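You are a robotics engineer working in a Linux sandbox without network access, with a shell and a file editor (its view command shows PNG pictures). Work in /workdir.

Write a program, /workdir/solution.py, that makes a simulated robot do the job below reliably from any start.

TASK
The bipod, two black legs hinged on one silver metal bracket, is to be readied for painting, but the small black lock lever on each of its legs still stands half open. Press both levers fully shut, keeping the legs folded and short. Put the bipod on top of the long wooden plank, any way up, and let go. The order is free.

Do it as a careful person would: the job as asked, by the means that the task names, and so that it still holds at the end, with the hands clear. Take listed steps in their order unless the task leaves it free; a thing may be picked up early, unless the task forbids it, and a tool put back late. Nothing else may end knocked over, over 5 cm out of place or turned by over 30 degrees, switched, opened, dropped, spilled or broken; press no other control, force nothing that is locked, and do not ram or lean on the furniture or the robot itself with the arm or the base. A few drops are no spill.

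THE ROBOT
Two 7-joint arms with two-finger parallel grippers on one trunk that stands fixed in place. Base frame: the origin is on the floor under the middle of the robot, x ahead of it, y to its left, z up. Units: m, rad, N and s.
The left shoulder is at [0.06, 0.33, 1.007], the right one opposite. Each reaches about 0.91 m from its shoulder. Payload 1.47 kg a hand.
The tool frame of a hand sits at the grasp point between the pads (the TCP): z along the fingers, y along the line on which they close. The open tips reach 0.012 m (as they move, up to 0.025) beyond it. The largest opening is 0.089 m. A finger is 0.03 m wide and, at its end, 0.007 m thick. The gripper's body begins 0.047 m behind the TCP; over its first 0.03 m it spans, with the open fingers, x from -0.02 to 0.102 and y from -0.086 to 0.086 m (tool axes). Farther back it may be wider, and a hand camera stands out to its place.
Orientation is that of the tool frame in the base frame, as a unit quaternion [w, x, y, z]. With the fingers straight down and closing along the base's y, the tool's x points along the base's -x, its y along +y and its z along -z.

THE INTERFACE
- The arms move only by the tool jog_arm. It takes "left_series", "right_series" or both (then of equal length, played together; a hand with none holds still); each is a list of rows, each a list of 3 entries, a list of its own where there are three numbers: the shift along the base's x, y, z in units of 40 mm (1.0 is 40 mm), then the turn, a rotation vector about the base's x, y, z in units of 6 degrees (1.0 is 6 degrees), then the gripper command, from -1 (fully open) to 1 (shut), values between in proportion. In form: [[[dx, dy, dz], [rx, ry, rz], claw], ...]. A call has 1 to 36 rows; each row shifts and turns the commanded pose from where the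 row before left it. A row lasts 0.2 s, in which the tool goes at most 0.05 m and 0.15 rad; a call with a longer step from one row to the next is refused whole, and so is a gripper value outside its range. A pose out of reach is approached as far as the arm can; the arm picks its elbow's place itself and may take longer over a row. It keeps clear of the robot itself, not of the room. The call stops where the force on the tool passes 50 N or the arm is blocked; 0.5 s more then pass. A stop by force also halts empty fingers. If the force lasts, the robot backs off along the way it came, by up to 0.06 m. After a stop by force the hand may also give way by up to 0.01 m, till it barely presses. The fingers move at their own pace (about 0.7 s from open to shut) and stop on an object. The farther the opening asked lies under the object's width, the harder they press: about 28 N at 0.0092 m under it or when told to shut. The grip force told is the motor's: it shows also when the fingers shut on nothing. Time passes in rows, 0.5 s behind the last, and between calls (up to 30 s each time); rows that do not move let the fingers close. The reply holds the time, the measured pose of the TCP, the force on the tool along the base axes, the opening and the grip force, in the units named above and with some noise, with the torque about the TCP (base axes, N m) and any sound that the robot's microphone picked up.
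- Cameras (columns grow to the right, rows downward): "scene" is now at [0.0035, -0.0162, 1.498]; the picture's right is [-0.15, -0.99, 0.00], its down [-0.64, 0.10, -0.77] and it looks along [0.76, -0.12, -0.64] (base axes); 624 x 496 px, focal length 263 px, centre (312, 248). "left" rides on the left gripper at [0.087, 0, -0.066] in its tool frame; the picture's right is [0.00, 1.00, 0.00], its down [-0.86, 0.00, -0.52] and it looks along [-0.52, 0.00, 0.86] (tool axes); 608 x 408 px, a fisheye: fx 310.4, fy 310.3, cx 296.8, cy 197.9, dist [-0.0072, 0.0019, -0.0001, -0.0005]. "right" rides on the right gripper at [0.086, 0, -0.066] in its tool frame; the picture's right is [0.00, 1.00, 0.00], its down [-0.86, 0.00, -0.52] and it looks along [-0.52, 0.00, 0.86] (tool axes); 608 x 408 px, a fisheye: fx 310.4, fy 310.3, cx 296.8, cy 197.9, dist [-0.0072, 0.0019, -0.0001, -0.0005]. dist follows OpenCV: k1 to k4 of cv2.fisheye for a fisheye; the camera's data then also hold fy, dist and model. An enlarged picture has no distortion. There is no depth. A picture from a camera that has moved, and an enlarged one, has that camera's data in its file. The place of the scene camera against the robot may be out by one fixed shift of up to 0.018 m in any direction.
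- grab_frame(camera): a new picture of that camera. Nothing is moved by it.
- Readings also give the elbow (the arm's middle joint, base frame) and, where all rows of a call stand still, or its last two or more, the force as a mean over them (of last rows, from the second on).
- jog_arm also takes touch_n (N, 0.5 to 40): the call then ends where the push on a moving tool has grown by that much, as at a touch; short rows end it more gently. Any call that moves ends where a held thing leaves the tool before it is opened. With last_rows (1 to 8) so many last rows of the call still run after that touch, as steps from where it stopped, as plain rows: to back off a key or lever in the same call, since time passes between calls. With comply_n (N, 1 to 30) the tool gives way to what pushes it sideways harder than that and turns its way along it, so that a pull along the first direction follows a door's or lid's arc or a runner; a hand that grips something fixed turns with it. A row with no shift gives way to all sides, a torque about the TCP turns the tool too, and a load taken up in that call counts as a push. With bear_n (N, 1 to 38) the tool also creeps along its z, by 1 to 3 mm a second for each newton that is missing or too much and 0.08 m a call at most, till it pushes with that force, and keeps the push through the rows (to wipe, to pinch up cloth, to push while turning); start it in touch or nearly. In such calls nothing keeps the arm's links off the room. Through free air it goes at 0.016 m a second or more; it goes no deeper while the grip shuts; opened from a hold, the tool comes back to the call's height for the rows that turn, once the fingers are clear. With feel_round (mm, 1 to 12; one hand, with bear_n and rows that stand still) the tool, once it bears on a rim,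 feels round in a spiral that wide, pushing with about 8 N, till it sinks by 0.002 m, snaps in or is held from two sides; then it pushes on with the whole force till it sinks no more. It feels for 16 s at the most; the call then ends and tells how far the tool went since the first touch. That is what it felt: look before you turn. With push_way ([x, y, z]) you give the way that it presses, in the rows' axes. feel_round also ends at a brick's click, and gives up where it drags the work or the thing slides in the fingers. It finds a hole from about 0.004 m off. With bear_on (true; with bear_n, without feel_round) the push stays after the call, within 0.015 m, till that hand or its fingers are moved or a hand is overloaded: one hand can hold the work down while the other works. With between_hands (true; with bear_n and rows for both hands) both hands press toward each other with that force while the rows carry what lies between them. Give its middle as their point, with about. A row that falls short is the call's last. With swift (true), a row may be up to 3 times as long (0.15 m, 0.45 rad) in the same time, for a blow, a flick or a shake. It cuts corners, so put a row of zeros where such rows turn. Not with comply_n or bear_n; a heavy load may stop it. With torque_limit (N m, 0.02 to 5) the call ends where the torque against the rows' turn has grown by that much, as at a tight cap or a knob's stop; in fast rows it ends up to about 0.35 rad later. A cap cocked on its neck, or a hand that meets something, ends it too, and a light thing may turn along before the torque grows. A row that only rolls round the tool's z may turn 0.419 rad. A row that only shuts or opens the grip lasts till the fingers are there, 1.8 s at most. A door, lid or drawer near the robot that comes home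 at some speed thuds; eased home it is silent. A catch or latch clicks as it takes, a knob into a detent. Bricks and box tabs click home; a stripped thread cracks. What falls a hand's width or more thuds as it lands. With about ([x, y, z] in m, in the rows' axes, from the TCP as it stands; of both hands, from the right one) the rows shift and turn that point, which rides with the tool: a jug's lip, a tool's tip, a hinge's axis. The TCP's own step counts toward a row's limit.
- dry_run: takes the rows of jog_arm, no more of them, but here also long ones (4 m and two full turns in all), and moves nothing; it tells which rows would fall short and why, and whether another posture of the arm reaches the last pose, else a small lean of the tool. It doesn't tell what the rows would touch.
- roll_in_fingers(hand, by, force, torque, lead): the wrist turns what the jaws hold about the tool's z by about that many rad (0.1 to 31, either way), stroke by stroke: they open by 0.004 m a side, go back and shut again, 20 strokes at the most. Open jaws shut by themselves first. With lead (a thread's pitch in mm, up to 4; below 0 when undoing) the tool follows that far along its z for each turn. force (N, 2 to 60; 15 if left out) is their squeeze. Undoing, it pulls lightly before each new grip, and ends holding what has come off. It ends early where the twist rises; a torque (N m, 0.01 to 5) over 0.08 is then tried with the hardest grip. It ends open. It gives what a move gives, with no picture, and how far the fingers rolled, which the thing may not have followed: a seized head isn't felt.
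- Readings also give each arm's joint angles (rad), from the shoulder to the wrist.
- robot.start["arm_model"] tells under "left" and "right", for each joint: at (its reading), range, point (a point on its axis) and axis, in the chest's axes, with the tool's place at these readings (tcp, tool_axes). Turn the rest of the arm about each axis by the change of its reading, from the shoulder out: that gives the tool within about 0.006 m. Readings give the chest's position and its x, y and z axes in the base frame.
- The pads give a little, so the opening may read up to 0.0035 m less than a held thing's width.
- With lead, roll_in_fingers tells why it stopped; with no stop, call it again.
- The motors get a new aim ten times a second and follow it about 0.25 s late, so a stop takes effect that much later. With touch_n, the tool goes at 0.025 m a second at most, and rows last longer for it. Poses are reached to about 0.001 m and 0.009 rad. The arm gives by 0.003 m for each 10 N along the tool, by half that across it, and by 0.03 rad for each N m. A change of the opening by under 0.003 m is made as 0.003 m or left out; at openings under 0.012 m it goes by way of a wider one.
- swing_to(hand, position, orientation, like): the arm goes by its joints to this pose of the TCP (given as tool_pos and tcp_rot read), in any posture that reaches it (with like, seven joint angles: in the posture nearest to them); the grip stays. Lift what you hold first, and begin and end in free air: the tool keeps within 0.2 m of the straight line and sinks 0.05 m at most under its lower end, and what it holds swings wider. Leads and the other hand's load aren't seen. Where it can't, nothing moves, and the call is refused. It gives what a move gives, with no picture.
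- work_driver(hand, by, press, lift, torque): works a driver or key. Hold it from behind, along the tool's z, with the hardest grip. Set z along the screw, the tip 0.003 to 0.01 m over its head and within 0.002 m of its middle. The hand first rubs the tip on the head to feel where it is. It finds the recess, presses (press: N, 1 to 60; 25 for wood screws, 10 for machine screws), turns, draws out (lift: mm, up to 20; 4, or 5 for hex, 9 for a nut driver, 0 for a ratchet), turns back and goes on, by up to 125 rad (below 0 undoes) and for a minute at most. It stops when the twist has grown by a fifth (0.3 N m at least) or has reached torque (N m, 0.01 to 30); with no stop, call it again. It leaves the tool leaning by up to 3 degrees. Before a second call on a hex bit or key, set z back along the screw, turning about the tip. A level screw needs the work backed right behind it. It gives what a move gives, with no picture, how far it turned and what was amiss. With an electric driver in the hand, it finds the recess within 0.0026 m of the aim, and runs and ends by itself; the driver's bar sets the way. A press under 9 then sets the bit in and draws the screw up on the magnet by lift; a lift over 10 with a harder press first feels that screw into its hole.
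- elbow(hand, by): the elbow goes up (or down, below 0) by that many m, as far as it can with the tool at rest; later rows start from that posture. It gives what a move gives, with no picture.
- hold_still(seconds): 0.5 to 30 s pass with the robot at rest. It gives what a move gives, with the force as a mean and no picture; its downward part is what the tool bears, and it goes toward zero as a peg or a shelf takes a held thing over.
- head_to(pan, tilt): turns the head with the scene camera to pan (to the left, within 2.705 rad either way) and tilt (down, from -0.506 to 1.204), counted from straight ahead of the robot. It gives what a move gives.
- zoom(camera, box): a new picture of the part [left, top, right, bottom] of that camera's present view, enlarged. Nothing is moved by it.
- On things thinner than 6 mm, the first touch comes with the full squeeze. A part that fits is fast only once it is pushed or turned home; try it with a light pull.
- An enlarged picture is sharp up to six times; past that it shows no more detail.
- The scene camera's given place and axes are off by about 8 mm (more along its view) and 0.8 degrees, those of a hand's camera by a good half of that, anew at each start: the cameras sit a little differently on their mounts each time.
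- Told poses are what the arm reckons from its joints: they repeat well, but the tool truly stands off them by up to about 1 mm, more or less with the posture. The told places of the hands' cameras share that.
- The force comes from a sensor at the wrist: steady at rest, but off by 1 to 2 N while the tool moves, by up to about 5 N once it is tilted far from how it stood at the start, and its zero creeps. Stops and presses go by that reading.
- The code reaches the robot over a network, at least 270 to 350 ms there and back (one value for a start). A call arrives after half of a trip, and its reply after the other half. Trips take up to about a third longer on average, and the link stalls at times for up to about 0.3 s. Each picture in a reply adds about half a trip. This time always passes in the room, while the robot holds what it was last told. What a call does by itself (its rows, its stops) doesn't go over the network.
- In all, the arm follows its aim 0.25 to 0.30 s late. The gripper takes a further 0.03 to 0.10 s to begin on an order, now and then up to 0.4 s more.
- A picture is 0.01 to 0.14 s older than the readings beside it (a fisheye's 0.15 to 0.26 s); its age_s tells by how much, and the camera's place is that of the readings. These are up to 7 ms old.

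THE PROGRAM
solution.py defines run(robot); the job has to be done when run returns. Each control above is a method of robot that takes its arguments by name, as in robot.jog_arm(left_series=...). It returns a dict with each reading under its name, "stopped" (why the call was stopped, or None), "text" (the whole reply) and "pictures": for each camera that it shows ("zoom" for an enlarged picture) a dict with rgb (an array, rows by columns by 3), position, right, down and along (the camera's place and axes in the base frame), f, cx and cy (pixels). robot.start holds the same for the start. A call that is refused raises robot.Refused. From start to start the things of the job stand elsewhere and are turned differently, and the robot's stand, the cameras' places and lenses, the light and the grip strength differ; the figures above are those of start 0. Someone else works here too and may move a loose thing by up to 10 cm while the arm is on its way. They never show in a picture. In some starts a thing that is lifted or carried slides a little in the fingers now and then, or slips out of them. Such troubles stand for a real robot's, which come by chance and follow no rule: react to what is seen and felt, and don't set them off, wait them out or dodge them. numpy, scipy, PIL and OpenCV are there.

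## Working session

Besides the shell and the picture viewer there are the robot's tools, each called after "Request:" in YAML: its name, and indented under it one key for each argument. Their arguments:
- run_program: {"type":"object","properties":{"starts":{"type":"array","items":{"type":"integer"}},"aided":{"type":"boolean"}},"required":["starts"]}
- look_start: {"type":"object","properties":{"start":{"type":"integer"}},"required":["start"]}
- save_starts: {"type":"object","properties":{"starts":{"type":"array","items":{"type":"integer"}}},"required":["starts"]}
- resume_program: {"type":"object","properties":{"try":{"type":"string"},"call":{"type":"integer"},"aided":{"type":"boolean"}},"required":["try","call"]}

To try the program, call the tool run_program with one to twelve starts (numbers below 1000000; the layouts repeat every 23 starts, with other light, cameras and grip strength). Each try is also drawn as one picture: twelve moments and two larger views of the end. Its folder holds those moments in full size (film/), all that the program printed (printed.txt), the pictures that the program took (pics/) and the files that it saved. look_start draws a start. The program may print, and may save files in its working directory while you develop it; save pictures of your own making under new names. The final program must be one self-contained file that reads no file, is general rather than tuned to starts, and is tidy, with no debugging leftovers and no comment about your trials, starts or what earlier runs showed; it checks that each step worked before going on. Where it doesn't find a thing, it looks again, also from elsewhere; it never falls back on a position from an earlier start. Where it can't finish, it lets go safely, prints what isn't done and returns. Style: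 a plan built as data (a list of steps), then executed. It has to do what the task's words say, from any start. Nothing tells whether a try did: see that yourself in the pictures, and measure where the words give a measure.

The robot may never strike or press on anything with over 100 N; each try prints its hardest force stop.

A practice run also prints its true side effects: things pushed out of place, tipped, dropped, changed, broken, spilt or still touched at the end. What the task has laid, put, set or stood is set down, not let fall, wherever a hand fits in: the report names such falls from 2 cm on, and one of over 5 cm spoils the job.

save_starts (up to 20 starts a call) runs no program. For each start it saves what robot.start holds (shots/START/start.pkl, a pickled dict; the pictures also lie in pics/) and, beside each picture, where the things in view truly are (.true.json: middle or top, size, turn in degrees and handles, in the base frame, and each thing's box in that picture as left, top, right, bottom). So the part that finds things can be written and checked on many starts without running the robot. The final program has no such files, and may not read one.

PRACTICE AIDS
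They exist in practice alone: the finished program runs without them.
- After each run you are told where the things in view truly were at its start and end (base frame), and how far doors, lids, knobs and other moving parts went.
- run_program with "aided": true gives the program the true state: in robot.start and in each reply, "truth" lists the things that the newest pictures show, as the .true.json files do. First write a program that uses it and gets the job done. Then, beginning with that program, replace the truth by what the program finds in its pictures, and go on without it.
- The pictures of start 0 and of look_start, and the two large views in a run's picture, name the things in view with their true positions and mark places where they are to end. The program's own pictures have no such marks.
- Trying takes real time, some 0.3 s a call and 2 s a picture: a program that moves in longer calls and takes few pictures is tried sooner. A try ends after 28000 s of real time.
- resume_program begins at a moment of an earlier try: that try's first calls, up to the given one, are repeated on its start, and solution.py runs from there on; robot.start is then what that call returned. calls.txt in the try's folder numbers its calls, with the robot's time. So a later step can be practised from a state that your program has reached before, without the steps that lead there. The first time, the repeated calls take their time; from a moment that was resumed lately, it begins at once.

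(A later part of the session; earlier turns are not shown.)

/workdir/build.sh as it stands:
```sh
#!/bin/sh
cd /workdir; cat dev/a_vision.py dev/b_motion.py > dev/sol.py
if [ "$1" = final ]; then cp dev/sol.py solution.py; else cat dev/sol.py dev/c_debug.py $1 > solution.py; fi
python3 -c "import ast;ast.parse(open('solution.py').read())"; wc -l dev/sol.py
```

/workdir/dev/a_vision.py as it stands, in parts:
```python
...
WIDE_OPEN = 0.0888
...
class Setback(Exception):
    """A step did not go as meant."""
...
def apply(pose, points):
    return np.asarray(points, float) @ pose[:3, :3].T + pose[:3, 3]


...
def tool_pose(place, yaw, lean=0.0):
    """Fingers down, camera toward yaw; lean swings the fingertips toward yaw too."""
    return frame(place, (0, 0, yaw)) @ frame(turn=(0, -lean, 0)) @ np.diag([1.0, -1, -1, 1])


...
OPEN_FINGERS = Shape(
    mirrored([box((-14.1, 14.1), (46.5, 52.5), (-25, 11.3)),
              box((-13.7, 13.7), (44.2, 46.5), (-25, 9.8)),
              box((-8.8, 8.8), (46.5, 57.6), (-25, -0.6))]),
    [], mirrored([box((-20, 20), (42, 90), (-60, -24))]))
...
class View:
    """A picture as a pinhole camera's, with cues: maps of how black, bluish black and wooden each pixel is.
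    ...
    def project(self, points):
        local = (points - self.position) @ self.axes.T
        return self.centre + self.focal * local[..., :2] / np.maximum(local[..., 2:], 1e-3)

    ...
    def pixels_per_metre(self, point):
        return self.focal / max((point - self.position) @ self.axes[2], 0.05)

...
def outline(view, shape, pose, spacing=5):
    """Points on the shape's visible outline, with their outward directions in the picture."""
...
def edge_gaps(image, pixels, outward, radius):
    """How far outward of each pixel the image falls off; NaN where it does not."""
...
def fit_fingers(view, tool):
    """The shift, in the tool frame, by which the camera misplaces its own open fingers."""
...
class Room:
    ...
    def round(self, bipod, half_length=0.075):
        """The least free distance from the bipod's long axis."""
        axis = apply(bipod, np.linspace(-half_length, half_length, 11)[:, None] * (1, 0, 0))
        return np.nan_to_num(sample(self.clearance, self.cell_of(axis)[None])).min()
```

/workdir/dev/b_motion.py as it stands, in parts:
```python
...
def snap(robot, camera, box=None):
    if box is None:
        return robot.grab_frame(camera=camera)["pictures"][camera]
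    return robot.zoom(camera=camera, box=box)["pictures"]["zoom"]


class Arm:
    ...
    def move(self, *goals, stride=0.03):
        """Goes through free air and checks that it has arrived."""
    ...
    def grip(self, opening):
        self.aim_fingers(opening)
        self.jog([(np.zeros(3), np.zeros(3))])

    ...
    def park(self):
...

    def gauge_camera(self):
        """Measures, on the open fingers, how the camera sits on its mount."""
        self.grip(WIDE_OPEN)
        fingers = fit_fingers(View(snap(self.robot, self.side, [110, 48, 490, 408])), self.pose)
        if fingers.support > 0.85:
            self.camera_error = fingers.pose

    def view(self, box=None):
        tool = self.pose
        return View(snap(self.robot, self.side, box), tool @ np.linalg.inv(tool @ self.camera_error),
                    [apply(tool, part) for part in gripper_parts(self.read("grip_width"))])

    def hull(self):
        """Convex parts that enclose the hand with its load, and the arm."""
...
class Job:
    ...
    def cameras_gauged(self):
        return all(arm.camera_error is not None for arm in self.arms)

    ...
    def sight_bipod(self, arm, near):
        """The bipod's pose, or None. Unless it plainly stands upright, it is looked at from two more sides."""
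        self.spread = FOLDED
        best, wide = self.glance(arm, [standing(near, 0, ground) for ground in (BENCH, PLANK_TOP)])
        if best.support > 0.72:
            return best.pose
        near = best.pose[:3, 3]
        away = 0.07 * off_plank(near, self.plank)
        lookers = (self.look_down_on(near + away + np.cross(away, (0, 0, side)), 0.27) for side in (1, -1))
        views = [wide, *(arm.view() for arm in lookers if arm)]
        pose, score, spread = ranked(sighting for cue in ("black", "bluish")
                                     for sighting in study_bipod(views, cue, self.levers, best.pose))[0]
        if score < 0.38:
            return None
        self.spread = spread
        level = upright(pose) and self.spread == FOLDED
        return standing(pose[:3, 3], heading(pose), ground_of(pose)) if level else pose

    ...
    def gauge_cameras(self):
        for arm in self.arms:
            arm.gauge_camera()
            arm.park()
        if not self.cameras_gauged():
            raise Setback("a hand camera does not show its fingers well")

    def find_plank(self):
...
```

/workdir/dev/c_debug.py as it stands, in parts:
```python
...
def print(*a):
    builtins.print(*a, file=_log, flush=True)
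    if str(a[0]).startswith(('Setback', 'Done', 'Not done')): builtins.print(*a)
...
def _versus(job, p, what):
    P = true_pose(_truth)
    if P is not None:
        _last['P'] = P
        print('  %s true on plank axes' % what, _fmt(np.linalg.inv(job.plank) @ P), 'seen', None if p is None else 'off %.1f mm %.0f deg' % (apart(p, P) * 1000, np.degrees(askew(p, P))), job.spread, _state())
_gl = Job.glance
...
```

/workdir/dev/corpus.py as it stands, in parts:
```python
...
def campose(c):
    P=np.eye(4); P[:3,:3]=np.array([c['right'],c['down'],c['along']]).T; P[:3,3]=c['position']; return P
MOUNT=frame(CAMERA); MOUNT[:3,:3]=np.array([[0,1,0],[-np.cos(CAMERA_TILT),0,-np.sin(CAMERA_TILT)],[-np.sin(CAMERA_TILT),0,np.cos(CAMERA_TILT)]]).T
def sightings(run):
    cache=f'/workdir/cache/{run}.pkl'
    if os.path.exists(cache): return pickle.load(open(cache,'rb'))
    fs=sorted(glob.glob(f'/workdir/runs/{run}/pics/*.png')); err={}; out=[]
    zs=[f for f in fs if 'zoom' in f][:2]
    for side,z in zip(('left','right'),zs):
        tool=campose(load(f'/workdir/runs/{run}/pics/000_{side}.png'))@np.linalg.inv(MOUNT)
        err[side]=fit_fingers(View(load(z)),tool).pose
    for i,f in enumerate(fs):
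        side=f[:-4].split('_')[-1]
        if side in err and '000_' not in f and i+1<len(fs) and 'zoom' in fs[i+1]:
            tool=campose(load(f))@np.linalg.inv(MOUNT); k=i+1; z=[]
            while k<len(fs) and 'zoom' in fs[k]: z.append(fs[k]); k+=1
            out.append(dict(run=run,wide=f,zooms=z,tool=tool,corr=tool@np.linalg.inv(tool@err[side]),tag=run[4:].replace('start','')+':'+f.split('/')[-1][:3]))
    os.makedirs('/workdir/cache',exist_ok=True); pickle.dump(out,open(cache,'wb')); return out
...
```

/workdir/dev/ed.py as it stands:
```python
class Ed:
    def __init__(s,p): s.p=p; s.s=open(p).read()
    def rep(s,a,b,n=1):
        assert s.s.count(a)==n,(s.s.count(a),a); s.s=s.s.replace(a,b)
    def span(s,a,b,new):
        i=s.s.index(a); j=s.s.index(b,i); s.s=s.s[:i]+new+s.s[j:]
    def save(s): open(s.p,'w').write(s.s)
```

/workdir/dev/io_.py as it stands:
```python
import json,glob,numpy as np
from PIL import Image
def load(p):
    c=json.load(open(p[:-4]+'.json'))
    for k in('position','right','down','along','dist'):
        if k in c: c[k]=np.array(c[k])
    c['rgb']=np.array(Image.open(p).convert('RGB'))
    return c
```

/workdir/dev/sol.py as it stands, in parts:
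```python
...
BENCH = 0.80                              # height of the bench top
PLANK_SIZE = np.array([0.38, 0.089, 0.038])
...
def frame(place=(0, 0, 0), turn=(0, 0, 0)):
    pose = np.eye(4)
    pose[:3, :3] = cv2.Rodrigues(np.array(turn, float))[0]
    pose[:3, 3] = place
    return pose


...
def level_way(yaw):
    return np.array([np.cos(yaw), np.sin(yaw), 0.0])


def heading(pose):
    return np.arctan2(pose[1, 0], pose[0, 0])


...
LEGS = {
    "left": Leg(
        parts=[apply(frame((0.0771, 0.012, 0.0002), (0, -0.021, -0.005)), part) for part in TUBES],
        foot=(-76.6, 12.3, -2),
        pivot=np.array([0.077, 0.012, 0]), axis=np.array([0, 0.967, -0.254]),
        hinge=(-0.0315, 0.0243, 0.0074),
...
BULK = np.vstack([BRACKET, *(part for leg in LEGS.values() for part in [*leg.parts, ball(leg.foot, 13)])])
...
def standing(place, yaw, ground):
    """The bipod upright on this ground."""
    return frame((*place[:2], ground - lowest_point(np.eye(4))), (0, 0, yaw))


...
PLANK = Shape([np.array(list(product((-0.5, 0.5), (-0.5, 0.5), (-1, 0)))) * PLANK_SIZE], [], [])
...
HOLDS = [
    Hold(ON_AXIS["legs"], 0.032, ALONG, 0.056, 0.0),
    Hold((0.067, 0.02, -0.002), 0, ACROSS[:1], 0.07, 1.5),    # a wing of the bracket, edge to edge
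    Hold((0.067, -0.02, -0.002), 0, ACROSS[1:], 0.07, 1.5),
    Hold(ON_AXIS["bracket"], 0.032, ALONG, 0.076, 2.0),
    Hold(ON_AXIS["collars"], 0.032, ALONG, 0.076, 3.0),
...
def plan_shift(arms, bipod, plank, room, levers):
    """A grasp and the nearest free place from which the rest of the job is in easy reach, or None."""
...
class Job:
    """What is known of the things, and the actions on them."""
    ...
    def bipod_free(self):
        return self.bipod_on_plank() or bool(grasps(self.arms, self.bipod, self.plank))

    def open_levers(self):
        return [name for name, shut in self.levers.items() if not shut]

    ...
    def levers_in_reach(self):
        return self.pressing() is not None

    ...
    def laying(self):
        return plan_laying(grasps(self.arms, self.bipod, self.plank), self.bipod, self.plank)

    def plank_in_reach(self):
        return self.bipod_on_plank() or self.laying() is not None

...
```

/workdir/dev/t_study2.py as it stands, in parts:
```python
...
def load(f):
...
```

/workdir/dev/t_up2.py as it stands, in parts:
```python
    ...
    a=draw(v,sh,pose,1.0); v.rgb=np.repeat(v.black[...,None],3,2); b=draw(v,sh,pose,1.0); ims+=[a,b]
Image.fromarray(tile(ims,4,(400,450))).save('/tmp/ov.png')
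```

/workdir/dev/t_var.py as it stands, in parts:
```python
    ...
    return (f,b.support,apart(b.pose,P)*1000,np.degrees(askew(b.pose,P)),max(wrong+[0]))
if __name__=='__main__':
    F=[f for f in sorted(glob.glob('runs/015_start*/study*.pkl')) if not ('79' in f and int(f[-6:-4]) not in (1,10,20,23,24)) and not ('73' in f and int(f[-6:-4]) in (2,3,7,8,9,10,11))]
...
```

```bash
cd /workdir && grep -h "fingers [01]" runs/0*/debug.txt | awk '{print $2}' | sort | uniq -c | head -12; cat > dev/t_fing.py <<'E'
from corpus import *
from PIL import Image
ims=[]
for run,side in [a.split(':') for a in sys.argv[1:]]:
    zs=sorted(glob.glob(f'/workdir/runs/{run}/pics/*zoom.png'))[side=='right']
    tool=campose(load(f'/workdir/runs/{run}/pics/000_{side}.png'))@np.linalg.inv(MOUNT)
    v=View(load(zs)); r=fit_fingers(v,tool); P=tool@r.pose; print(r.support)
    im=np.nan_to_num(v.rgb*220,nan=60).clip(0,255).astype(np.uint8).copy()
    pts,o=outline(v,OPEN_FINGERS,P); q=v.project(apply(P,pts)); lim=max(1.2,0.0005*v.pixels_per_metre(apply(P,pts.mean(0)))); g=edge_gaps(v.black,q,o,int(lim)+3)
    for p,ok in zip(q,np.abs(g)<lim): cv2.circle(im,tuple(np.round(p*16).astype(int)),28,(0,220,0) if ok else (255,0,0),-1,cv2.LINE_AA,4)
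    ims.append(im)
Image.fromarray(np.hstack(ims)).save('/tmp/ov.png')
E
python3 dev/t_fing.py 017_start94:left 017_start94:right
```

```text
      1 0.86
      2 0.90
      1 0.91
      8 0.93
      4 0.94
      3 0.95
      5 0.96
      9 0.97
     15 0.98
     26 0.99
     12 1.00
0.8625954198473282
0.9565217391304348
```

View /tmp/ov.png

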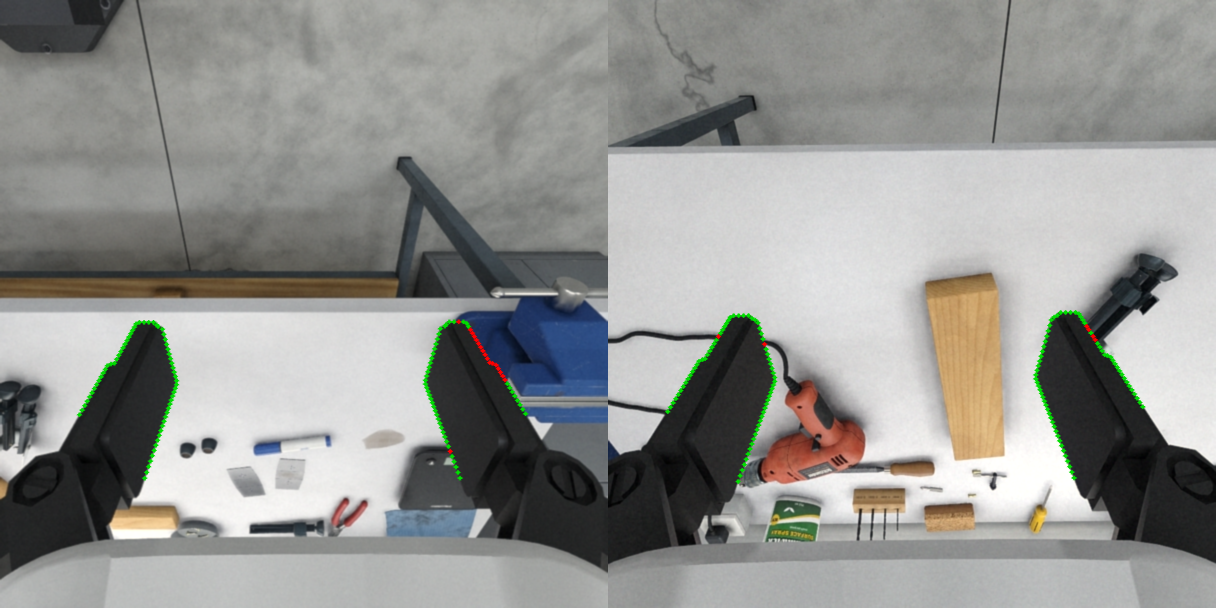

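```bash
cd /workdir && python3 - <<'E'
import sys; sys.path.insert(0,'dev')
from ed import Ed
e=Ed('dev/b_motion.py')
e.span('    def gauge_camera(self):','    def view(self','''    def gauge_camera(self):
        """Measures, on the open fingers, how the camera sits on its mount; a dark background may spoil that."""
        self.grip(WIDE_OPEN)
        for next_yaw in (0, -0.7, 0.7, 0):
            fingers = fit_fingers(View(snap(self.robot, self.side, [110, 48, 490, 408])), self.pose)
            if fingers.support > 0.85:
                self.camera_error = fingers.pose
                return
            self.park()
            self.move(tool_pose(self.rest[:3, 3], next_yaw))
        raise Setback(f"the {self.side} camera does not show its fingers well")

''')
e.rep('''            arm.gauge_camera()
            arm.park()
        if not self.cameras_gauged():
            raise Setback("a hand camera does not show its fingers well")
''','''            arm.gauge_camera()
            arm.park()
''')
e.rep("if score < 0.38:","if score < 0.42:")
e.save()
E
./build.sh
```

```text
1187 dev/sol.py
```

Request:
run_program:
  starts: [98,99,100,101,102,103]
  aided: true

```text
start 98: the program ran to its end; ended at 148 s after 87 calls; force stops 0; side effects: none; picture: runs/018_start98/film.png
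truly, at the start (base frame, m): left leg lock lever middle [0.757, 0.14, 0.825], turned to 45.0 degrees (shut 0.0, open 80.0); right leg lock lever middle [0.789, 0.115, 0.833], turned to 45.0 degrees (shut 0.0, open 80.0); bipod middle [0.832, 0.216, 0.82], turned 58.0 degrees; length of timber middle [0.654, -0.008, 0.819], turned -20.0 degrees; left swivel foot middle [0.742, 0.096, 0.813], turned to -7.7 degrees (shut -32.0, open 32.0); right swivel foot middle [0.764, 0.077, 0.815], turned to 26.5 degrees (shut -32.0, open 32.0)
truly, at the end (base frame, m): left leg lock lever middle [0.607, 0.033, 0.862], turned to 0.0 degrees (shut 0.0, open 80.0); right leg lock lever middle [0.59, 0.0, 0.866], turned to -0.0 degrees (shut 0.0, open 80.0); bipod middle [0.698, -0.022, 0.859], turned -20.0 degrees; length of timber middle [0.654, -0.008, 0.819], turned -20.0 degrees
truly, parts that move: left leg lock lever turns from 0 (shut) to 80 (open) degrees: 45 at the start, 0 to 45 on the way, 0 at the end; right leg lock lever turns from 0 (shut) to 80 (open) degrees: 45 at the start, -0 to 45 on the way, -0 at the end; left swivel foot turns from -32 (shut) to 32 (open) degrees: -7.7 at the start, -9.6 to -7.2 on the way, -9.6 at the end; right swivel foot turns from -32 (shut) to 32 (open) degrees: 26.5 at the start, 19 to 26.5 on the way, 19.2 at the end; vice screw bar turns from 0 (shut) to 200 (open) degrees: 0 at the start, 0 to 0 on the way, 0 at the end; left inner leg tube slides from 0 (shut) to 85 (open) mm: -0 at the start, -0 to -0 on the way, -0 at the end; right inner leg tube slides from 0 (shut) to 85 (open) mm: -0 at the start, -0 to -0 on the way, 0 at the end; left bipod leg turns from 0 (shut) to 90 (open) degrees: -0.1 at the start, -2.8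 to -0.1 on the way, -2.8 at the end
Done: both levers are shut and the bipod lies on the plank.

start 99: the program ran to its end; ended at 164 s after 89 calls; force stops 0; side effects: none; picture: runs/018_start99/film.png
truly, at the start (base frame, m): left leg lock lever middle [0.933, 0.257, 0.825], turned to 45.0 degrees (shut 0.0, open 80.0); right leg lock lever middle [0.897, 0.276, 0.833], turned to 45.0 degrees (shut 0.0, open 80.0); bipod middle [0.871, 0.17, 0.82], turned -112.0 degrees; length of timber middle [0.682, -0.172, 0.819], turned -106.0 degrees
truly, at the end (base frame, m): left leg lock lever middle [0.726, -0.098, 0.861], turned to 0.0 degrees (shut 0.0, open 80.0); right leg lock lever middle [0.69, -0.083, 0.866], turned to -0.0 degrees (shut 0.0, open 80.0); bipod middle [0.677, -0.192, 0.858], turned -106.0 degrees; length of timber middle [0.682, -0.172, 0.819], turned -106.0 degrees
truly, parts that move: left leg lock lever turns from 0 (shut) to 80 (open) degrees: 45 at the start, 0 to 45 on the way, 0 at the end; right leg lock lever turns from 0 (shut) to 80 (open) degrees: 45 at the start, -0 to 45 on the way, -0 at the end; lock-on button slides from 0 (shut) to 3 (open) mm: -0 at the start, -0 to -0 on the way, -0 at the end; right bipod leg turns from 0 (shut) to 90 (open) degrees: -0.1 at the start, -1.7 to -0.1 on the way, -0.1 at the end; right inner leg tube slides from 0 (shut) to 85 (open) mm: -0 at the start, -0 to 0.1 on the way, 0.1 at the end; left bipod leg turns from 0 (shut) to 90 (open) degrees: -0.1 at the start, -0.1 to -0.1 on the way, -0.1 at the end; left inner leg tube slides from 0 (shut) to 85 (open) mm: -0 at the start, -0 to 0.1 on the way, -0 at the end; right swivel foot turns from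 -32 (shut) to 32 (open) degrees: 26.5 at the start, 26.4 to 26.8 on the way, 26.5 at the end
Done: both levers are shut and the bipod lies on the plank.

start 100: the program ran to its end; ended at 133 s after 73 calls; force stops 0; side effects: none; picture: runs/018_start100/film.png
truly, at the start (base frame, m): left leg lock lever middle [0.701, 0.029, 0.825], turned to 45.0 degrees (shut 0.0, open 80.0); right leg lock lever middle [0.728, -0.002, 0.833], turned to 45.0 degrees (shut 0.0, open 80.0); bipod middle [0.789, 0.089, 0.82], turned 47.0 degrees; length of timber middle [0.637, -0.27, 0.819], turned -85.0 degrees; left swivel foot middle [0.677, -0.012, 0.813], turned to -7.7 degrees (shut -32.0, open 32.0); right swivel foot middle [0.695, -0.034, 0.815], turned to 26.5 degrees (shut -32.0, open 32.0)
truly, at the end (base frame, m): left leg lock lever middle [0.615, -0.252, 0.861], turned to -0.0 degrees (shut 0.0, open 80.0); right leg lock lever middle [0.652, -0.253, 0.866], turned to -0.0 degrees (shut 0.0, open 80.0); bipod middle [0.628, -0.146, 0.859], turned 95.0 degrees; length of timber middle [0.637, -0.27, 0.819], turned -85.0 degrees; vice screw bar middle [0.41, 0.92, 0.846], turned to 0.0 degrees (shut 0.0, open 200.0)
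truly, parts that move: left leg lock lever turns from 0 (shut) to 80 (open) degrees: 45 at the start, -0 to 45 on the way, -0 at the end; right leg lock lever turns from 0 (shut) to 80 (open) degrees: 45 at the start, -0 to 45 on the way, -0 at the end; left swivel foot turns from -32 (shut) to 32 (open) degrees: -7.7 at the start, -11.8 to -7.7 on the way, -11.8 at the end; right swivel foot turns from -32 (shut) to 32 (open) degrees: 26.5 at the start, 22.2 to 26.5 on the way, 22.2 at the end; vice screw bar turns from 0 (shut) to 200 (open) degrees: 0 at the start, 0 to 0 on the way, 0 at the end; drill trigger slides from 0 (shut) to 9 (open) mm: -0 at the start, -0 to -0 on the way, -0 at the end; direction switch slides from 0 (shut) to 8 (open) mm: 0 at the start, 0 to 0 on the way, 0 at the end; right inner leg tube slides from 0 (shut) to 85 (open) mm: -0 at the start, -0 to -0 on the way, 0 at the end
Done: both levers are shut and the bipod lies on the plank.

start 101: the program ran to its end; ended at 115 s after 70 calls; force stops 0; side effects: none; picture: runs/018_start101/film.png
truly, at the start (base frame, m): left leg lock lever middle [0.69, 0.11, 0.825], turned to 45.0 degrees (shut 0.0, open 80.0); right leg lock lever middle [0.659, 0.084, 0.833], turned to 45.0 degrees (shut 0.0, open 80.0); bipod middle [0.749, 0.021, 0.82], turned -44.0 degrees; length of timber middle [0.568, -0.32, 0.819], turned 67.0 degrees; right swivel foot middle [0.627, 0.116, 0.815], turned to 26.5 degrees (shut -32.0, open 32.0); left swivel foot middle [0.65, 0.134, 0.813], turned to -7.7 degrees (shut -32.0, open 32.0); right inner leg tube middle [0.683, 0.066, 0.816], slid to -0.0 (shut 0.0, open 0.085); right bipod leg middle [0.689, 0.06, 0.817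], turned to -0.1 degrees (shut 0.0, open 90.0); left inner leg tube middle [0.704, 0.082, 0.814], slid to -0.0 (shut 0.0, open 0.085); left bipod leg middle [0.71, 0.076, 0.814], turned to -0.1 degrees (shut 0.0, open 90.0)
truly, at the end (base frame, m): left leg lock lever middle [0.613, -0.276, 0.861], turned to 0.0 degrees (shut 0.0, open 80.0); right leg lock lever middle [0.578, -0.257, 0.866], turned to -0.0 degrees (shut 0.0, open 80.0); bipod middle [0.553, -0.363, 0.858], turned -112.0 degrees; length of timber middle [0.568, -0.32, 0.819], turned 67.0 degrees; gold pivot screw middle [0.535, -0.356, 0.851], turned to -0.0 degrees (shut 0.0, open 1720.0); silver screw point middle [0.551, -0.367, 0.857], slid to 0.0063 (shut 0.0, open 0.007); gold screw point middle [0.547, -0.361, 0.855], slid to -0.0 (shut 0.0, open 0.007); silver pivot screw middle [0.563, -0.372, 0.853], turned to 1620.0 degrees (shut 0.0, open 1720.0); vice screw bar middle [0.36, 0.87, 0.846], turned to 0.0 degrees (shut 0.0, open 200.0); vice jaw middle [0.448, 0.87, 0.864], slid to 0.0 (shut 0.0, open 0.08); right bipod leg middle [0.568, -0.294, 0.855], turned to -0.2 degrees (shut 0.0, open 90.0); left bipod leg middle [0.59, -0.307, 0.852], turned to -0.1 degrees (shut 0.0, open 90.0); right inner leg tube middle [0.571, -0.285, 0.854], slid to 0.0 (shut 0.0, open 0.085); left inner leg tube middle [0.593, -0.299, 0.852], slid to -0.0 (shut 0.0, open 0.085)
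truly, parts that move: left leg lock lever turns from 0 (shut) to 80 (open) degrees: 45 at the start, 0 to 45 on the way, 0 at the end; right leg lock lever turns from 0 (shut) to 80 (open) degrees: 45 at the start, -0 to 45 on the way, -0 at the end; right swivel foot turns from -32 (shut) to 32 (open) degrees: 26.5 at the start, 24.1 to 26.5 on the way, 24.1 at the end; left swivel foot turns from -32 (shut) to 32 (open) degrees: -7.7 at the start, -8.8 to -7.7 on the way, -8.6 at the end; right inner leg tube slides from 0 (shut) to 85 (open) mm: -0 at the start, -0 to -0 on the way, 0 at the end; right bipod leg turns from 0 (shut) to 90 (open) degrees: -0.1 at the start, -1.5 to -0.1 on the way, -0.2 at the end; left inner leg tube slides from 0 (shut) to 85 (open) mm: -0 at the start, -0 to -0 on the way, -0 at the end; left bipod leg turns from 0 (shut) to 90 (open) degrees: -0.1 at the start, -0.1 to -0.1 on the way, -0.1 at the end
Done: both levers are shut and the bipod lies on the plank.

start 102: the program ran to its end; ended at 115 s after 69 calls; force stops 0; side effects: none; picture: runs/018_start102/film.png
truly, at the start (base frame, m): left leg lock lever middle [0.718, 0.367, 0.825], turned to 45.0 degrees (shut 0.0, open 80.0); right leg lock lever middle [0.695, 0.334, 0.833], turned to 45.0 degrees (shut 0.0, open 80.0); bipod middle [0.798, 0.297, 0.82], turned -28.0 degrees; length of timber middle [0.781, -0.04, 0.819], turned 163.0 degrees; right swivel foot middle [0.656, 0.357, 0.815], turned to 26.5 degrees (shut -32.0, open 32.0); left swivel foot middle [0.673, 0.38, 0.813], turned to -7.7 degrees (shut -32.0, open 32.0); right inner leg tube middle [0.722, 0.323, 0.816], slid to -0.0 (shut 0.0, open 0.085); left inner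 leg tube middle [0.739, 0.343, 0.814], slid to -0.0 (shut 0.0, open 0.085); right bipod leg middle [0.73, 0.319, 0.817], turned to -0.1 degrees (shut 0.0, open 90.0); left bipod leg middle [0.746, 0.34, 0.814], turned to -0.1 degrees (shut 0.0, open 90.0)
truly, at the end (base frame, m): left leg lock lever middle [0.736, -0.004, 0.861], turned to -0.0 degrees (shut 0.0, open 80.0); right leg lock lever middle [0.72, -0.037, 0.866], turned to -0.0 degrees (shut 0.0, open 80.0); bipod middle [0.828, -0.055, 0.859], turned -17.0 degrees; length of timber middle [0.781, -0.04, 0.819], turned 163.0 degrees
truly, parts that move: left leg lock lever turns from 0 (shut) to 80 (open) degrees: 45 at the start, -0 to 45 on the way, -0 at the end; right leg lock lever turns from 0 (shut) to 80 (open) degrees: 45 at the start, -0 to 45 on the way, -0 at the end; right swivel foot turns from -32 (shut) to 32 (open) degrees: 26.5 at the start, 19.2 to 26.5 on the way, 19.4 at the end; left swivel foot turns from -32 (shut) to 32 (open) degrees: -7.7 at the start, -13.4 to -7.7 on the way, -13.4 at the end; right inner leg tube slides from 0 (shut) to 85 (open) mm: -0 at the start, -0 to -0 on the way, 0 at the end; left inner leg tube slides from 0 (shut) to 85 (open) mm: -0 at the start, -0 to -0 on the way, -0 at the end; right bipod leg turns from 0 (shut) to 90 (open) degrees: -0.1 at the start, -3 to -0.1 on the way, -3 at the end; left bipod leg turns from 0 (shut) to 90 (open) degrees: -0.1 at the start, -3 to -0.1 on the way, -3 at the end
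Done: both levers are shut and the bipod lies on the plank.

start 103: the program ran to its end; ended at 112 s after 68 calls; force stops 0; side effects: none; picture: runs/018_start103/film.png
truly, at the start (base frame, m): left leg lock lever middle [0.641, 0.262, 0.825], turned to 45.0 degrees (shut 0.0, open 80.0); right leg lock lever middle [0.665, 0.229, 0.833], turned to 45.0 degrees (shut 0.0, open 80.0); bipod middle [0.734, 0.314, 0.82], turned 42.0 degrees; length of timber middle [0.744, 0.049, 0.819], turned -144.0 degrees; right swivel foot middle [0.63, 0.199, 0.815], turned to 26.5 degrees (shut -32.0, open 32.0); left swivel foot middle [0.614, 0.223, 0.813], turned to -7.7 degrees (shut -32.0, open 32.0); left inner leg tube middle [0.67, 0.273, 0.814], slid to -0.0 (shut 0.0, open 0.085); left bipod leg middle [0.676, 0.279, 0.814], turned to -0.1 degrees (shut 0.0, open 90.0); right inner leg tube middle [0.684, 0.251, 0.816], slid to -0.0 (shut 0.0, open 0.085); right bipod leg middle [0.69, 0.257, 0.817], turned to -0.1 degrees (shut 0.0, open 90.0)
truly, at the end (base frame, m): left leg lock lever middle [0.666, 0.019, 0.861], turned to -0.0 degrees (shut 0.0, open 80.0); right leg lock lever middle [0.684, -0.013, 0.866], turned to -0.0 degrees (shut 0.0, open 80.0); bipod middle [0.763, 0.063, 0.859], turned 36.0 degrees; length of timber middle [0.744, 0.049, 0.819], turned -144.0 degrees; vice screw bar middle [0.36, 0.92, 0.846], turned to 0.0 degrees (shut 0.0, open 200.0); vice jaw middle [0.448, 0.92, 0.864], slid to 0.0 (shut 0.0, open 0.08)
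truly, parts that move: left leg lock lever turns from 0 (shut) to 80 (open) degrees: 45 at the start, -0 to 45 on the way, -0 at the end; right leg lock lever turns from 0 (shut) to 80 (open) degrees: 45 at the start, -0 to 45 on the way, -0 at the end; right swivel foot turns from -32 (shut) to 32 (open) degrees: 26.5 at the start, 20.9 to 26.5 on the way, 20.9 at the end; left swivel foot turns from -32 (shut) to 32 (open) degrees: -7.7 at the start, -14.6 to -7.7 on the way, -14.6 at the end; left inner leg tube slides from 0 (shut) to 85 (open) mm: -0 at the start, -0 to -0 on the way, -0 at the end; left bipod leg turns from 0 (shut) to 90 (open) degrees: -0.1 at the start, -3 to -0.1 on the way, -3 at the end; right inner leg tube slides from 0 (shut) to 85 (open) mm: -0 at the start, -0 to -0 on the way, -0 at the end; right bipod leg turns from 0 (shut) to 90 (open) degrees: -0.1 at the start, -3 to -0 on the way, -3 at the end
Done: both levers are shut and the bipod lies on the plank.
```

```bash
cd /workdir && for k in 98 99 100 101 102 103; do echo == $k; grep -E "^Step|glance|study|grasp|mismatch|fingers|shift" runs/018_start$k/debug.txt | sed -e 's/true on plank axes//; s/(0, 0).*//; s/height 0.83800*1/high/' | cut -c1-110 | awk '/find the bipod/{f=1;next} /^Step/{f=0;next} f||/grasp|shift/{print} /mismatch|fingers/{printf "%s %s %s; ", $1,$2,($1=="mismatch"?$3:"")}'; done
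```

```text
== 98
fingers 0.99 ; fingers 0.95 ;   glance 0.81  (-0.081 -0.198 -0.023 yaw -102 roll -0 pitch 0) seen off 2.8 mm 0 deg 
  shift (0.742 0.180 0.815 yaw 39 roll 0 pitch -0) ['left', 'right']
  grasp left 1 -90 15 0.004 height 0.8
  glance 0.87  (-0.023 -0.199 -0.023 yaw -121 roll 0 pitch 0) seen off 2.7 mm 0 deg 
mismatch left 0.0; mismatch right 0.0;   grasp left 0 0 15 0.004 high
  glance 0.75  (0.026 -0.000 0.015 yaw -180 roll -1 pitch 1) seen off 2.5 mm 1 deg 
== 99
fingers 1.00 ; fingers 0.98 ;   glance 0.64  (0.454 -0.092 -0.023 yaw 174 roll -0 pitch -0) seen off 1.6 mm 1 deg 
  study01 0.71  (0.454 -0.092 -0.023 yaw 174 roll -0 pitch -0) seen off 1.7 mm 1 deg 
  shift (0.799 0.286 0.815 yaw -153 roll 0 pitch 0) ['left', 'right']
  grasp left 2 90 25 0.004 height 0.8
  glance 0.79  (0.472 0.015 -0.023 yaw 133 roll 0 pitch 0) seen off 2.4 mm 0 deg 
mismatch left 0.0; mismatch right 0.7;   grasp left 2 90 25 0.004 high
  glance 0.76  (0.053 0.002 0.015 yaw -179 roll 0 pitch 0) seen off 1.4 mm 1 deg 
== 100
fingers 0.99 ; fingers 0.97 ;   glance 0.88  (0.295 -0.128 -0.023 yaw -47 roll -0 pitch 0) seen off 4.1 mm 0 deg 
mismatch left 0.0; mismatch right 0.0;   grasp right 0 0 25 0.004 high
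  glance 0.67  (0.050 -0.002 0.016 yaw 0 roll -2 pitch 0) seen off 1.5 mm 2 deg 
  study01 0.58  (0.050 -0.002 0.016 yaw 0 roll -2 pitch 0) seen off 1.3 mm 2 deg 
== 101
fingers 0.96 ; fingers 0.93 ;   glance 0.73  (0.411 0.036 -0.023 yaw -111 roll 0 pitch 0) seen off 1.7 mm 0 deg 
mismatch left 0.0; mismatch right 0.0;   grasp right 2 90 15 0.004 high
  glance 0.75  (0.027 -0.000 0.015 yaw -179 roll -1 pitch 0) seen off 1.3 mm 2 deg 
== 102
fingers 1.00 ; fingers 0.93 ;   glance 0.79  (0.153 -0.340 -0.023 yaw 169 roll -0 pitch 0) seen off 1.3 mm 0 deg 
mismatch left 0.0; mismatch right 0.0;   grasp left 0 0 25 0.004 high
  glance 0.80  (0.022 0.001 0.016 yaw 180 roll -2 pitch 1) seen off 2.7 mm 3 deg 
== 103
fingers 0.98 ; fingers 0.95 ;   glance 0.86  (0.074 0.212 -0.023 yaw 7 roll 0 pitch 0) seen off 1.0 mm 0 deg 
mismatch left 0.0; mismatch right 0.0;   grasp left 0 0 15 0.004 high
  glance 0.76  (-0.050 -0.000 0.015 yaw 0 roll -2 pitch 1) seen off 1.1 mm 2 deg 
```

View /workdir/runs/018_start100/film.png

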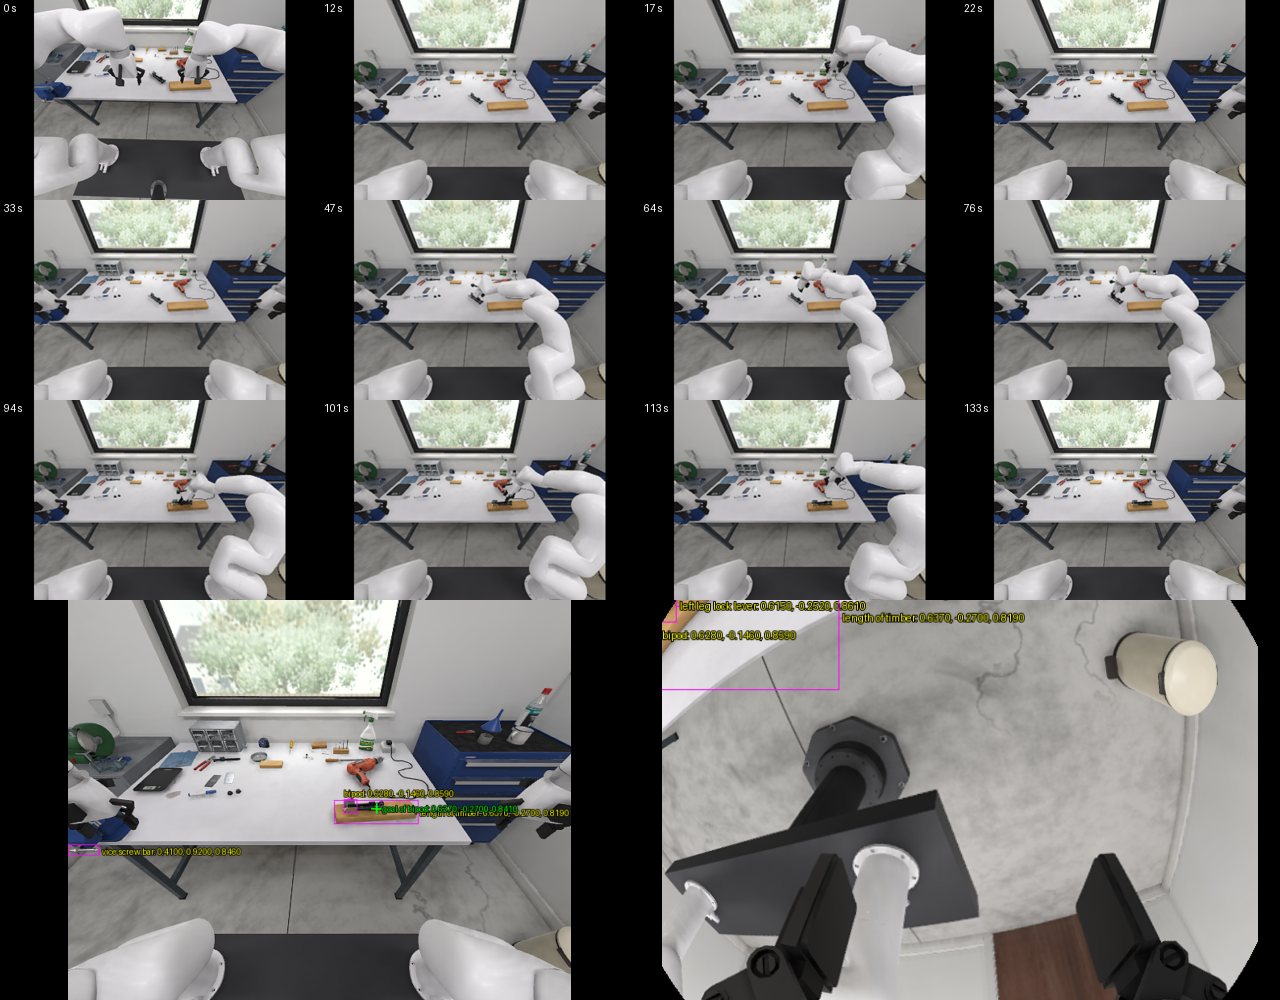

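```bash
cd /workdir && cat dev/t_plan.py; grep -h "plank (" runs/01[78]*/debug.txt | awk '{print $2,$3,$6}' | uniq | head -30
```

```text
import sys,time,pickle; sys.path.insert(0,'/workdir/dev'); sys.path.insert(0,'/workdir')
from sol import *; from summ import things
class R: pass
for n in range(12):
    r=R(); r.start=pickle.load(open(f'shots/{n}/start.pkl','rb')); T=things(n); j=Job(r)
    b=T['bipod']; B=lying([*b['centre'][:2],0.8],np.radians(b['yaw']))@frame((-0.073,0,0.015))
    t=T['length of timber']; P=lying([*t['centre'][:2],0.838],np.radians(t['yaw']))
    j.bipod,j.plank=B,P
    d=lambda g:(g.arm.side[0],HOLDS.index(g.hold),round(np.degrees(g.turn)),round(np.degrees(g.lean)))
    t0=time.time(); pr=[plan_press(j.arms,B,P,k) for k in LEVERS]; L=j.laying()
    print(n,[p and (p.arm.side[0],round(np.degrees(p.turn)),round(np.degrees(p.lean))) for p in pr],'lay',L and (d(L[0]),apply(np.linalg.inv(P),L[1][:3,3]).round(3)),'%.2f'%(time.time()-t0),end=' ')
    if not all(pr) or not L:
        class Rm:
            def round(s,g):
                q=apply(np.linalg.inv(P)@g,np.linspace((-0.075,0,0),(0.075,0,0),11)); return min(np.linalg.norm(np.maximum(np.abs(q[:,:2])-PLANK_SIZE[:2]/2,0),axis=1).min()-0.01,apply(g,BULK)[:,0].min()-0.42)
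        t0=time.time(); s=plan_shift(j.arms,B,P,Rm(),list(LEVERS) if not all(pr) else [])
        print('shift',s and (d(s[0]),(s[1]-B)[:2,3].round(3),round(np.degrees(wrap(heading(s[1])-heading(B))))),'%.2f'%(time.time()-t0),end='')
        if s: j.bipod=s[1]; L=j.laying(); print(' then',d(L[0]),apply(np.linalg.inv(P),L[1][:3,3]).round(3),end='')
    print()
    v=View(r.start['pictures']['scene']); t0=time.time()
    f=spot_plank(v,WORK_AREA,0.5); g=spot_bipod(v,bipod_shape(()),WORK_AREA,0.5,ROLLS[:1])
    print('     scene',[(round(x.support,2),round(apart(x.pose,P),3)) for x in f],[(round(x.support,2),round(apart(x.pose,B),3)) for x in g],'%.1fs'%(time.time()-t0))
(0.581 -0.165 114
(0.581 -0.164 114
(0.639 0.004 0
(0.640 0.004 0
(0.841 0.052 9
(0.841 0.053 9
(0.631 0.018 6
(0.632 0.017 6
(0.672 -0.015 1
(0.671 -0.015 1
(0.521 -0.321 117
(0.637 -0.270 95
(0.637 -0.269 95
(0.569 -0.321 67
(0.779 -0.039 163
(0.780 -0.039 163
(0.744 0.050 36
(0.745 0.049 36
(0.651 -0.005 160
(0.653 -0.007 160
(0.683 -0.172 74
(0.683 -0.173 74
```

```bash
cd /workdir && cat > dev/t_mc.py <<'E'
import sys,time,pickle; sys.path.insert(0,'/workdir/dev'); sys.path.insert(0,'/workdir')
from sol import *
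from multiprocessing import Pool
import collections
cv2.setNumThreads(1)
class R: start=None
WIDE=float(sys.argv[1]) if len(sys.argv)>1 else 0
def gap(P,B,h=0.075):
    q=apply(np.linalg.inv(P)@B,np.linspace((-h,0,0),(h,0,0),11)); return np.linalg.norm(np.maximum(np.abs(q[:,:2])-PLANK_SIZE[:2]/2,0),axis=1).min()
def one(n):
    g=np.random.default_rng(n)
    while True:
        yaw=g.uniform(-np.pi,np.pi); m=np.array([g.uniform(0.70,0.89),g.uniform(-0.1,0.42),0.8])
        pc=np.array([g.uniform(0.5,0.85),g.uniform(-0.35,0.08),0.838])
        a=g.uniform(0,7); push=WIDE*g.uniform(0.3,1)*level_way(a)
        if g.random()<0.5: m+=push
        else: pc+=push
        B=standing(m-0.073*level_way(yaw),yaw,BENCH); P=frame(pc,(0,0,g.uniform(-np.pi,np.pi)))
        if gap(P,B,0.09)>0.06 and apply(P,PLANK.crisp[0])[:,0].min()>0.39 and np.linalg.norm(m-pc)<0.6: break
    j=Job(R()); j.bipod,j.plank=B,P
    class Rm:
        def round(s,b,half_length=0.075): return min(gap(P,b)-0.004,apply(b,BULK)[:,0].min()-0.40)
    log=[]; t=time.time()
    for _ in range(6):
        if not j.bipod_free(): return n,m,yaw,pc,heading(P),log+['nograsp'],None
        need=(j.open_levers() and not j.levers_in_reach()) or (not j.open_levers() and not j.plank_in_reach())
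        if need:
            s=plan_shift(j.arms,j.bipod,P,Rm(),j.open_levers())
            if not s: return n,m,yaw,pc,heading(P),log+['noshift'],None
            log.append('shift%s'%('L' if j.open_levers() else 'P')); j.bipod=s[1]
        elif j.open_levers(): j.levers=dict.fromkeys(LEGS,True)
        else:
            gr,goal=j.laying(); q=np.linalg.inv(P)@goal
            return n,m,yaw,pc,heading(P),log,(abs(apply(q,(0.073,0,0))[0]),abs(q[0,3]),HOLDS.index(gr.hold),round(np.degrees(gr.lean)),time.time()-t)
    return n,m,yaw,pc,heading(P),log+['loop'],None
if __name__=='__main__':
    with Pool() as p: Rr=p.map(one,range(400),4)
    print(collections.Counter(' '.join(r[5]) for r in Rr))
    A=np.array([r[6] for r in Rr if r[6]]); print(np.percentile(A,[50,75,90,97,100],axis=0).round(3)); print(collections.Counter(A[:,2].tolist()),collections.Counter(A[:,3].tolist()))
    for r in [r for r in Rr if not r[6]][:14]: print(r[0],r[1][:2].round(2),round(np.degrees(r[2])),r[3][:2].round(2),round(np.degrees(r[4])),r[5])
E
time python3 dev/t_mc.py 0;  time python3 dev/t_mc.py 0.1
```

```text
Counter({'shiftL': 250, '': 127, 'shiftP': 15, 'nograsp': 8})
[[4.800e-02 2.500e-02 0.000e+00 2.500e+01 2.060e-01]
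 [4.800e-02 2.500e-02 1.000e+00 3.500e+01 5.730e-01]
 [7.300e-02 7.500e-02 2.000e+00 3.500e+01 1.168e+00]
 [1.480e-01 7.500e-02 3.000e+00 4.500e+01 1.793e+00]
 [1.480e-01 7.500e-02 4.000e+00 4.500e+01 9.377e+00]]
Counter({0.0: 270, 2.0: 56, 1.0: 46, 4.0: 10, 3.0: 10}) Counter({15.0: 137, 25.0: 109, 35.0: 92, 45.0: 39, 0.0: 15})
0 [ 0.86 -0.1 ] 157 [ 0.8  -0.34] 15 ['nograsp']
34 [0.87 0.03] -179 [ 0.73 -0.14] 8 ['nograsp']
82 [0.86 0.01] 179 [ 0.84 -0.17] 163 ['nograsp']
98 [ 0.86 -0.06] 160 [ 0.6  -0.31] -75 ['nograsp']
126 [ 0.88 -0.07] -178 [ 0.84 -0.3 ] 11 ['nograsp']
139 [ 0.88 -0.05] -169 [ 0.74 -0.21] -168 ['nograsp']
191 [ 0.85 -0.05] 170 [ 0.64 -0.1 ] -134 ['nograsp']
359 [0.87 0.04] 136 [ 0.79 -0.33] 24 ['nograsp']
Counter({'shiftL': 228, '': 131, 'nograsp': 24, 'shiftP': 17})
[[4.8000e-02 2.5000e-02 0.0000e+00 2.5000e+01 2.0200e-01]
 [4.8000e-02 2.5000e-02 1.0000e+00 3.5000e+01 6.0800e-01]
 [9.8000e-02 7.5000e-02 2.0000e+00 4.5000e+01 1.1650e+00]
 [1.4800e-01 7.5000e-02 3.0000e+00 4.5000e+01 2.8070e+00]
 [1.4800e-01 7.5000e-02 4.0000e+00 4.5000e+01 2.2886e+01]]
Counter({0.0: 251, 2.0: 57, 1.0: 46, 3.0: 15, 4.0: 7}) Counter({15.0: 138, 35.0: 95, 25.0: 91, 45.0: 41, 0.0: 11})
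0 [ 0.86 -0.1 ] 157 [ 0.82 -0.37] 15 ['nograsp']
15 [0.94 0.35] 171 [0.69 0.05] -97 ['nograsp']
24 [0.89 0.07] 115 [ 0.83 -0.34] -60 ['nograsp']
34 [0.87 0.03] -179 [ 0.79 -0.21] 8 ['nograsp']
82 [0.91 0.03] 179 [ 0.84 -0.17] 163 ['nograsp']
112 [ 0.87 -0.08] 174 [ 0.61 -0.25] -5 ['nograsp']
118 [0.88 0.04] 155 [ 0.65 -0.1 ] -22 ['nograsp']
126 [ 0.88 -0.07] -178 [ 0.91 -0.24] 11 ['nograsp']
139 [ 0.88 -0.05] -169 [ 0.74 -0.24] -168 ['nograsp']
146 [0.88 0.07] -154 [ 0.58 -0.18] 40 ['nograsp']
150 [0.91 0.23] -178 [ 0.62 -0.05] -69 ['nograsp']
194 [0.91 0.06] 131 [ 0.67 -0.15] 159 ['nograsp']
197 [0.95 0.31] 156 [ 0.7  -0.21] -177 ['nograsp']
198 [ 0.92 -0.05] 107 [ 0.7  -0.01] -86 ['nograsp']
real	1m32.894s
user	2m57.084s
sys	0m0.173s

real	1m51.729s
user	3m33.650s
sys	0m0.227s
```

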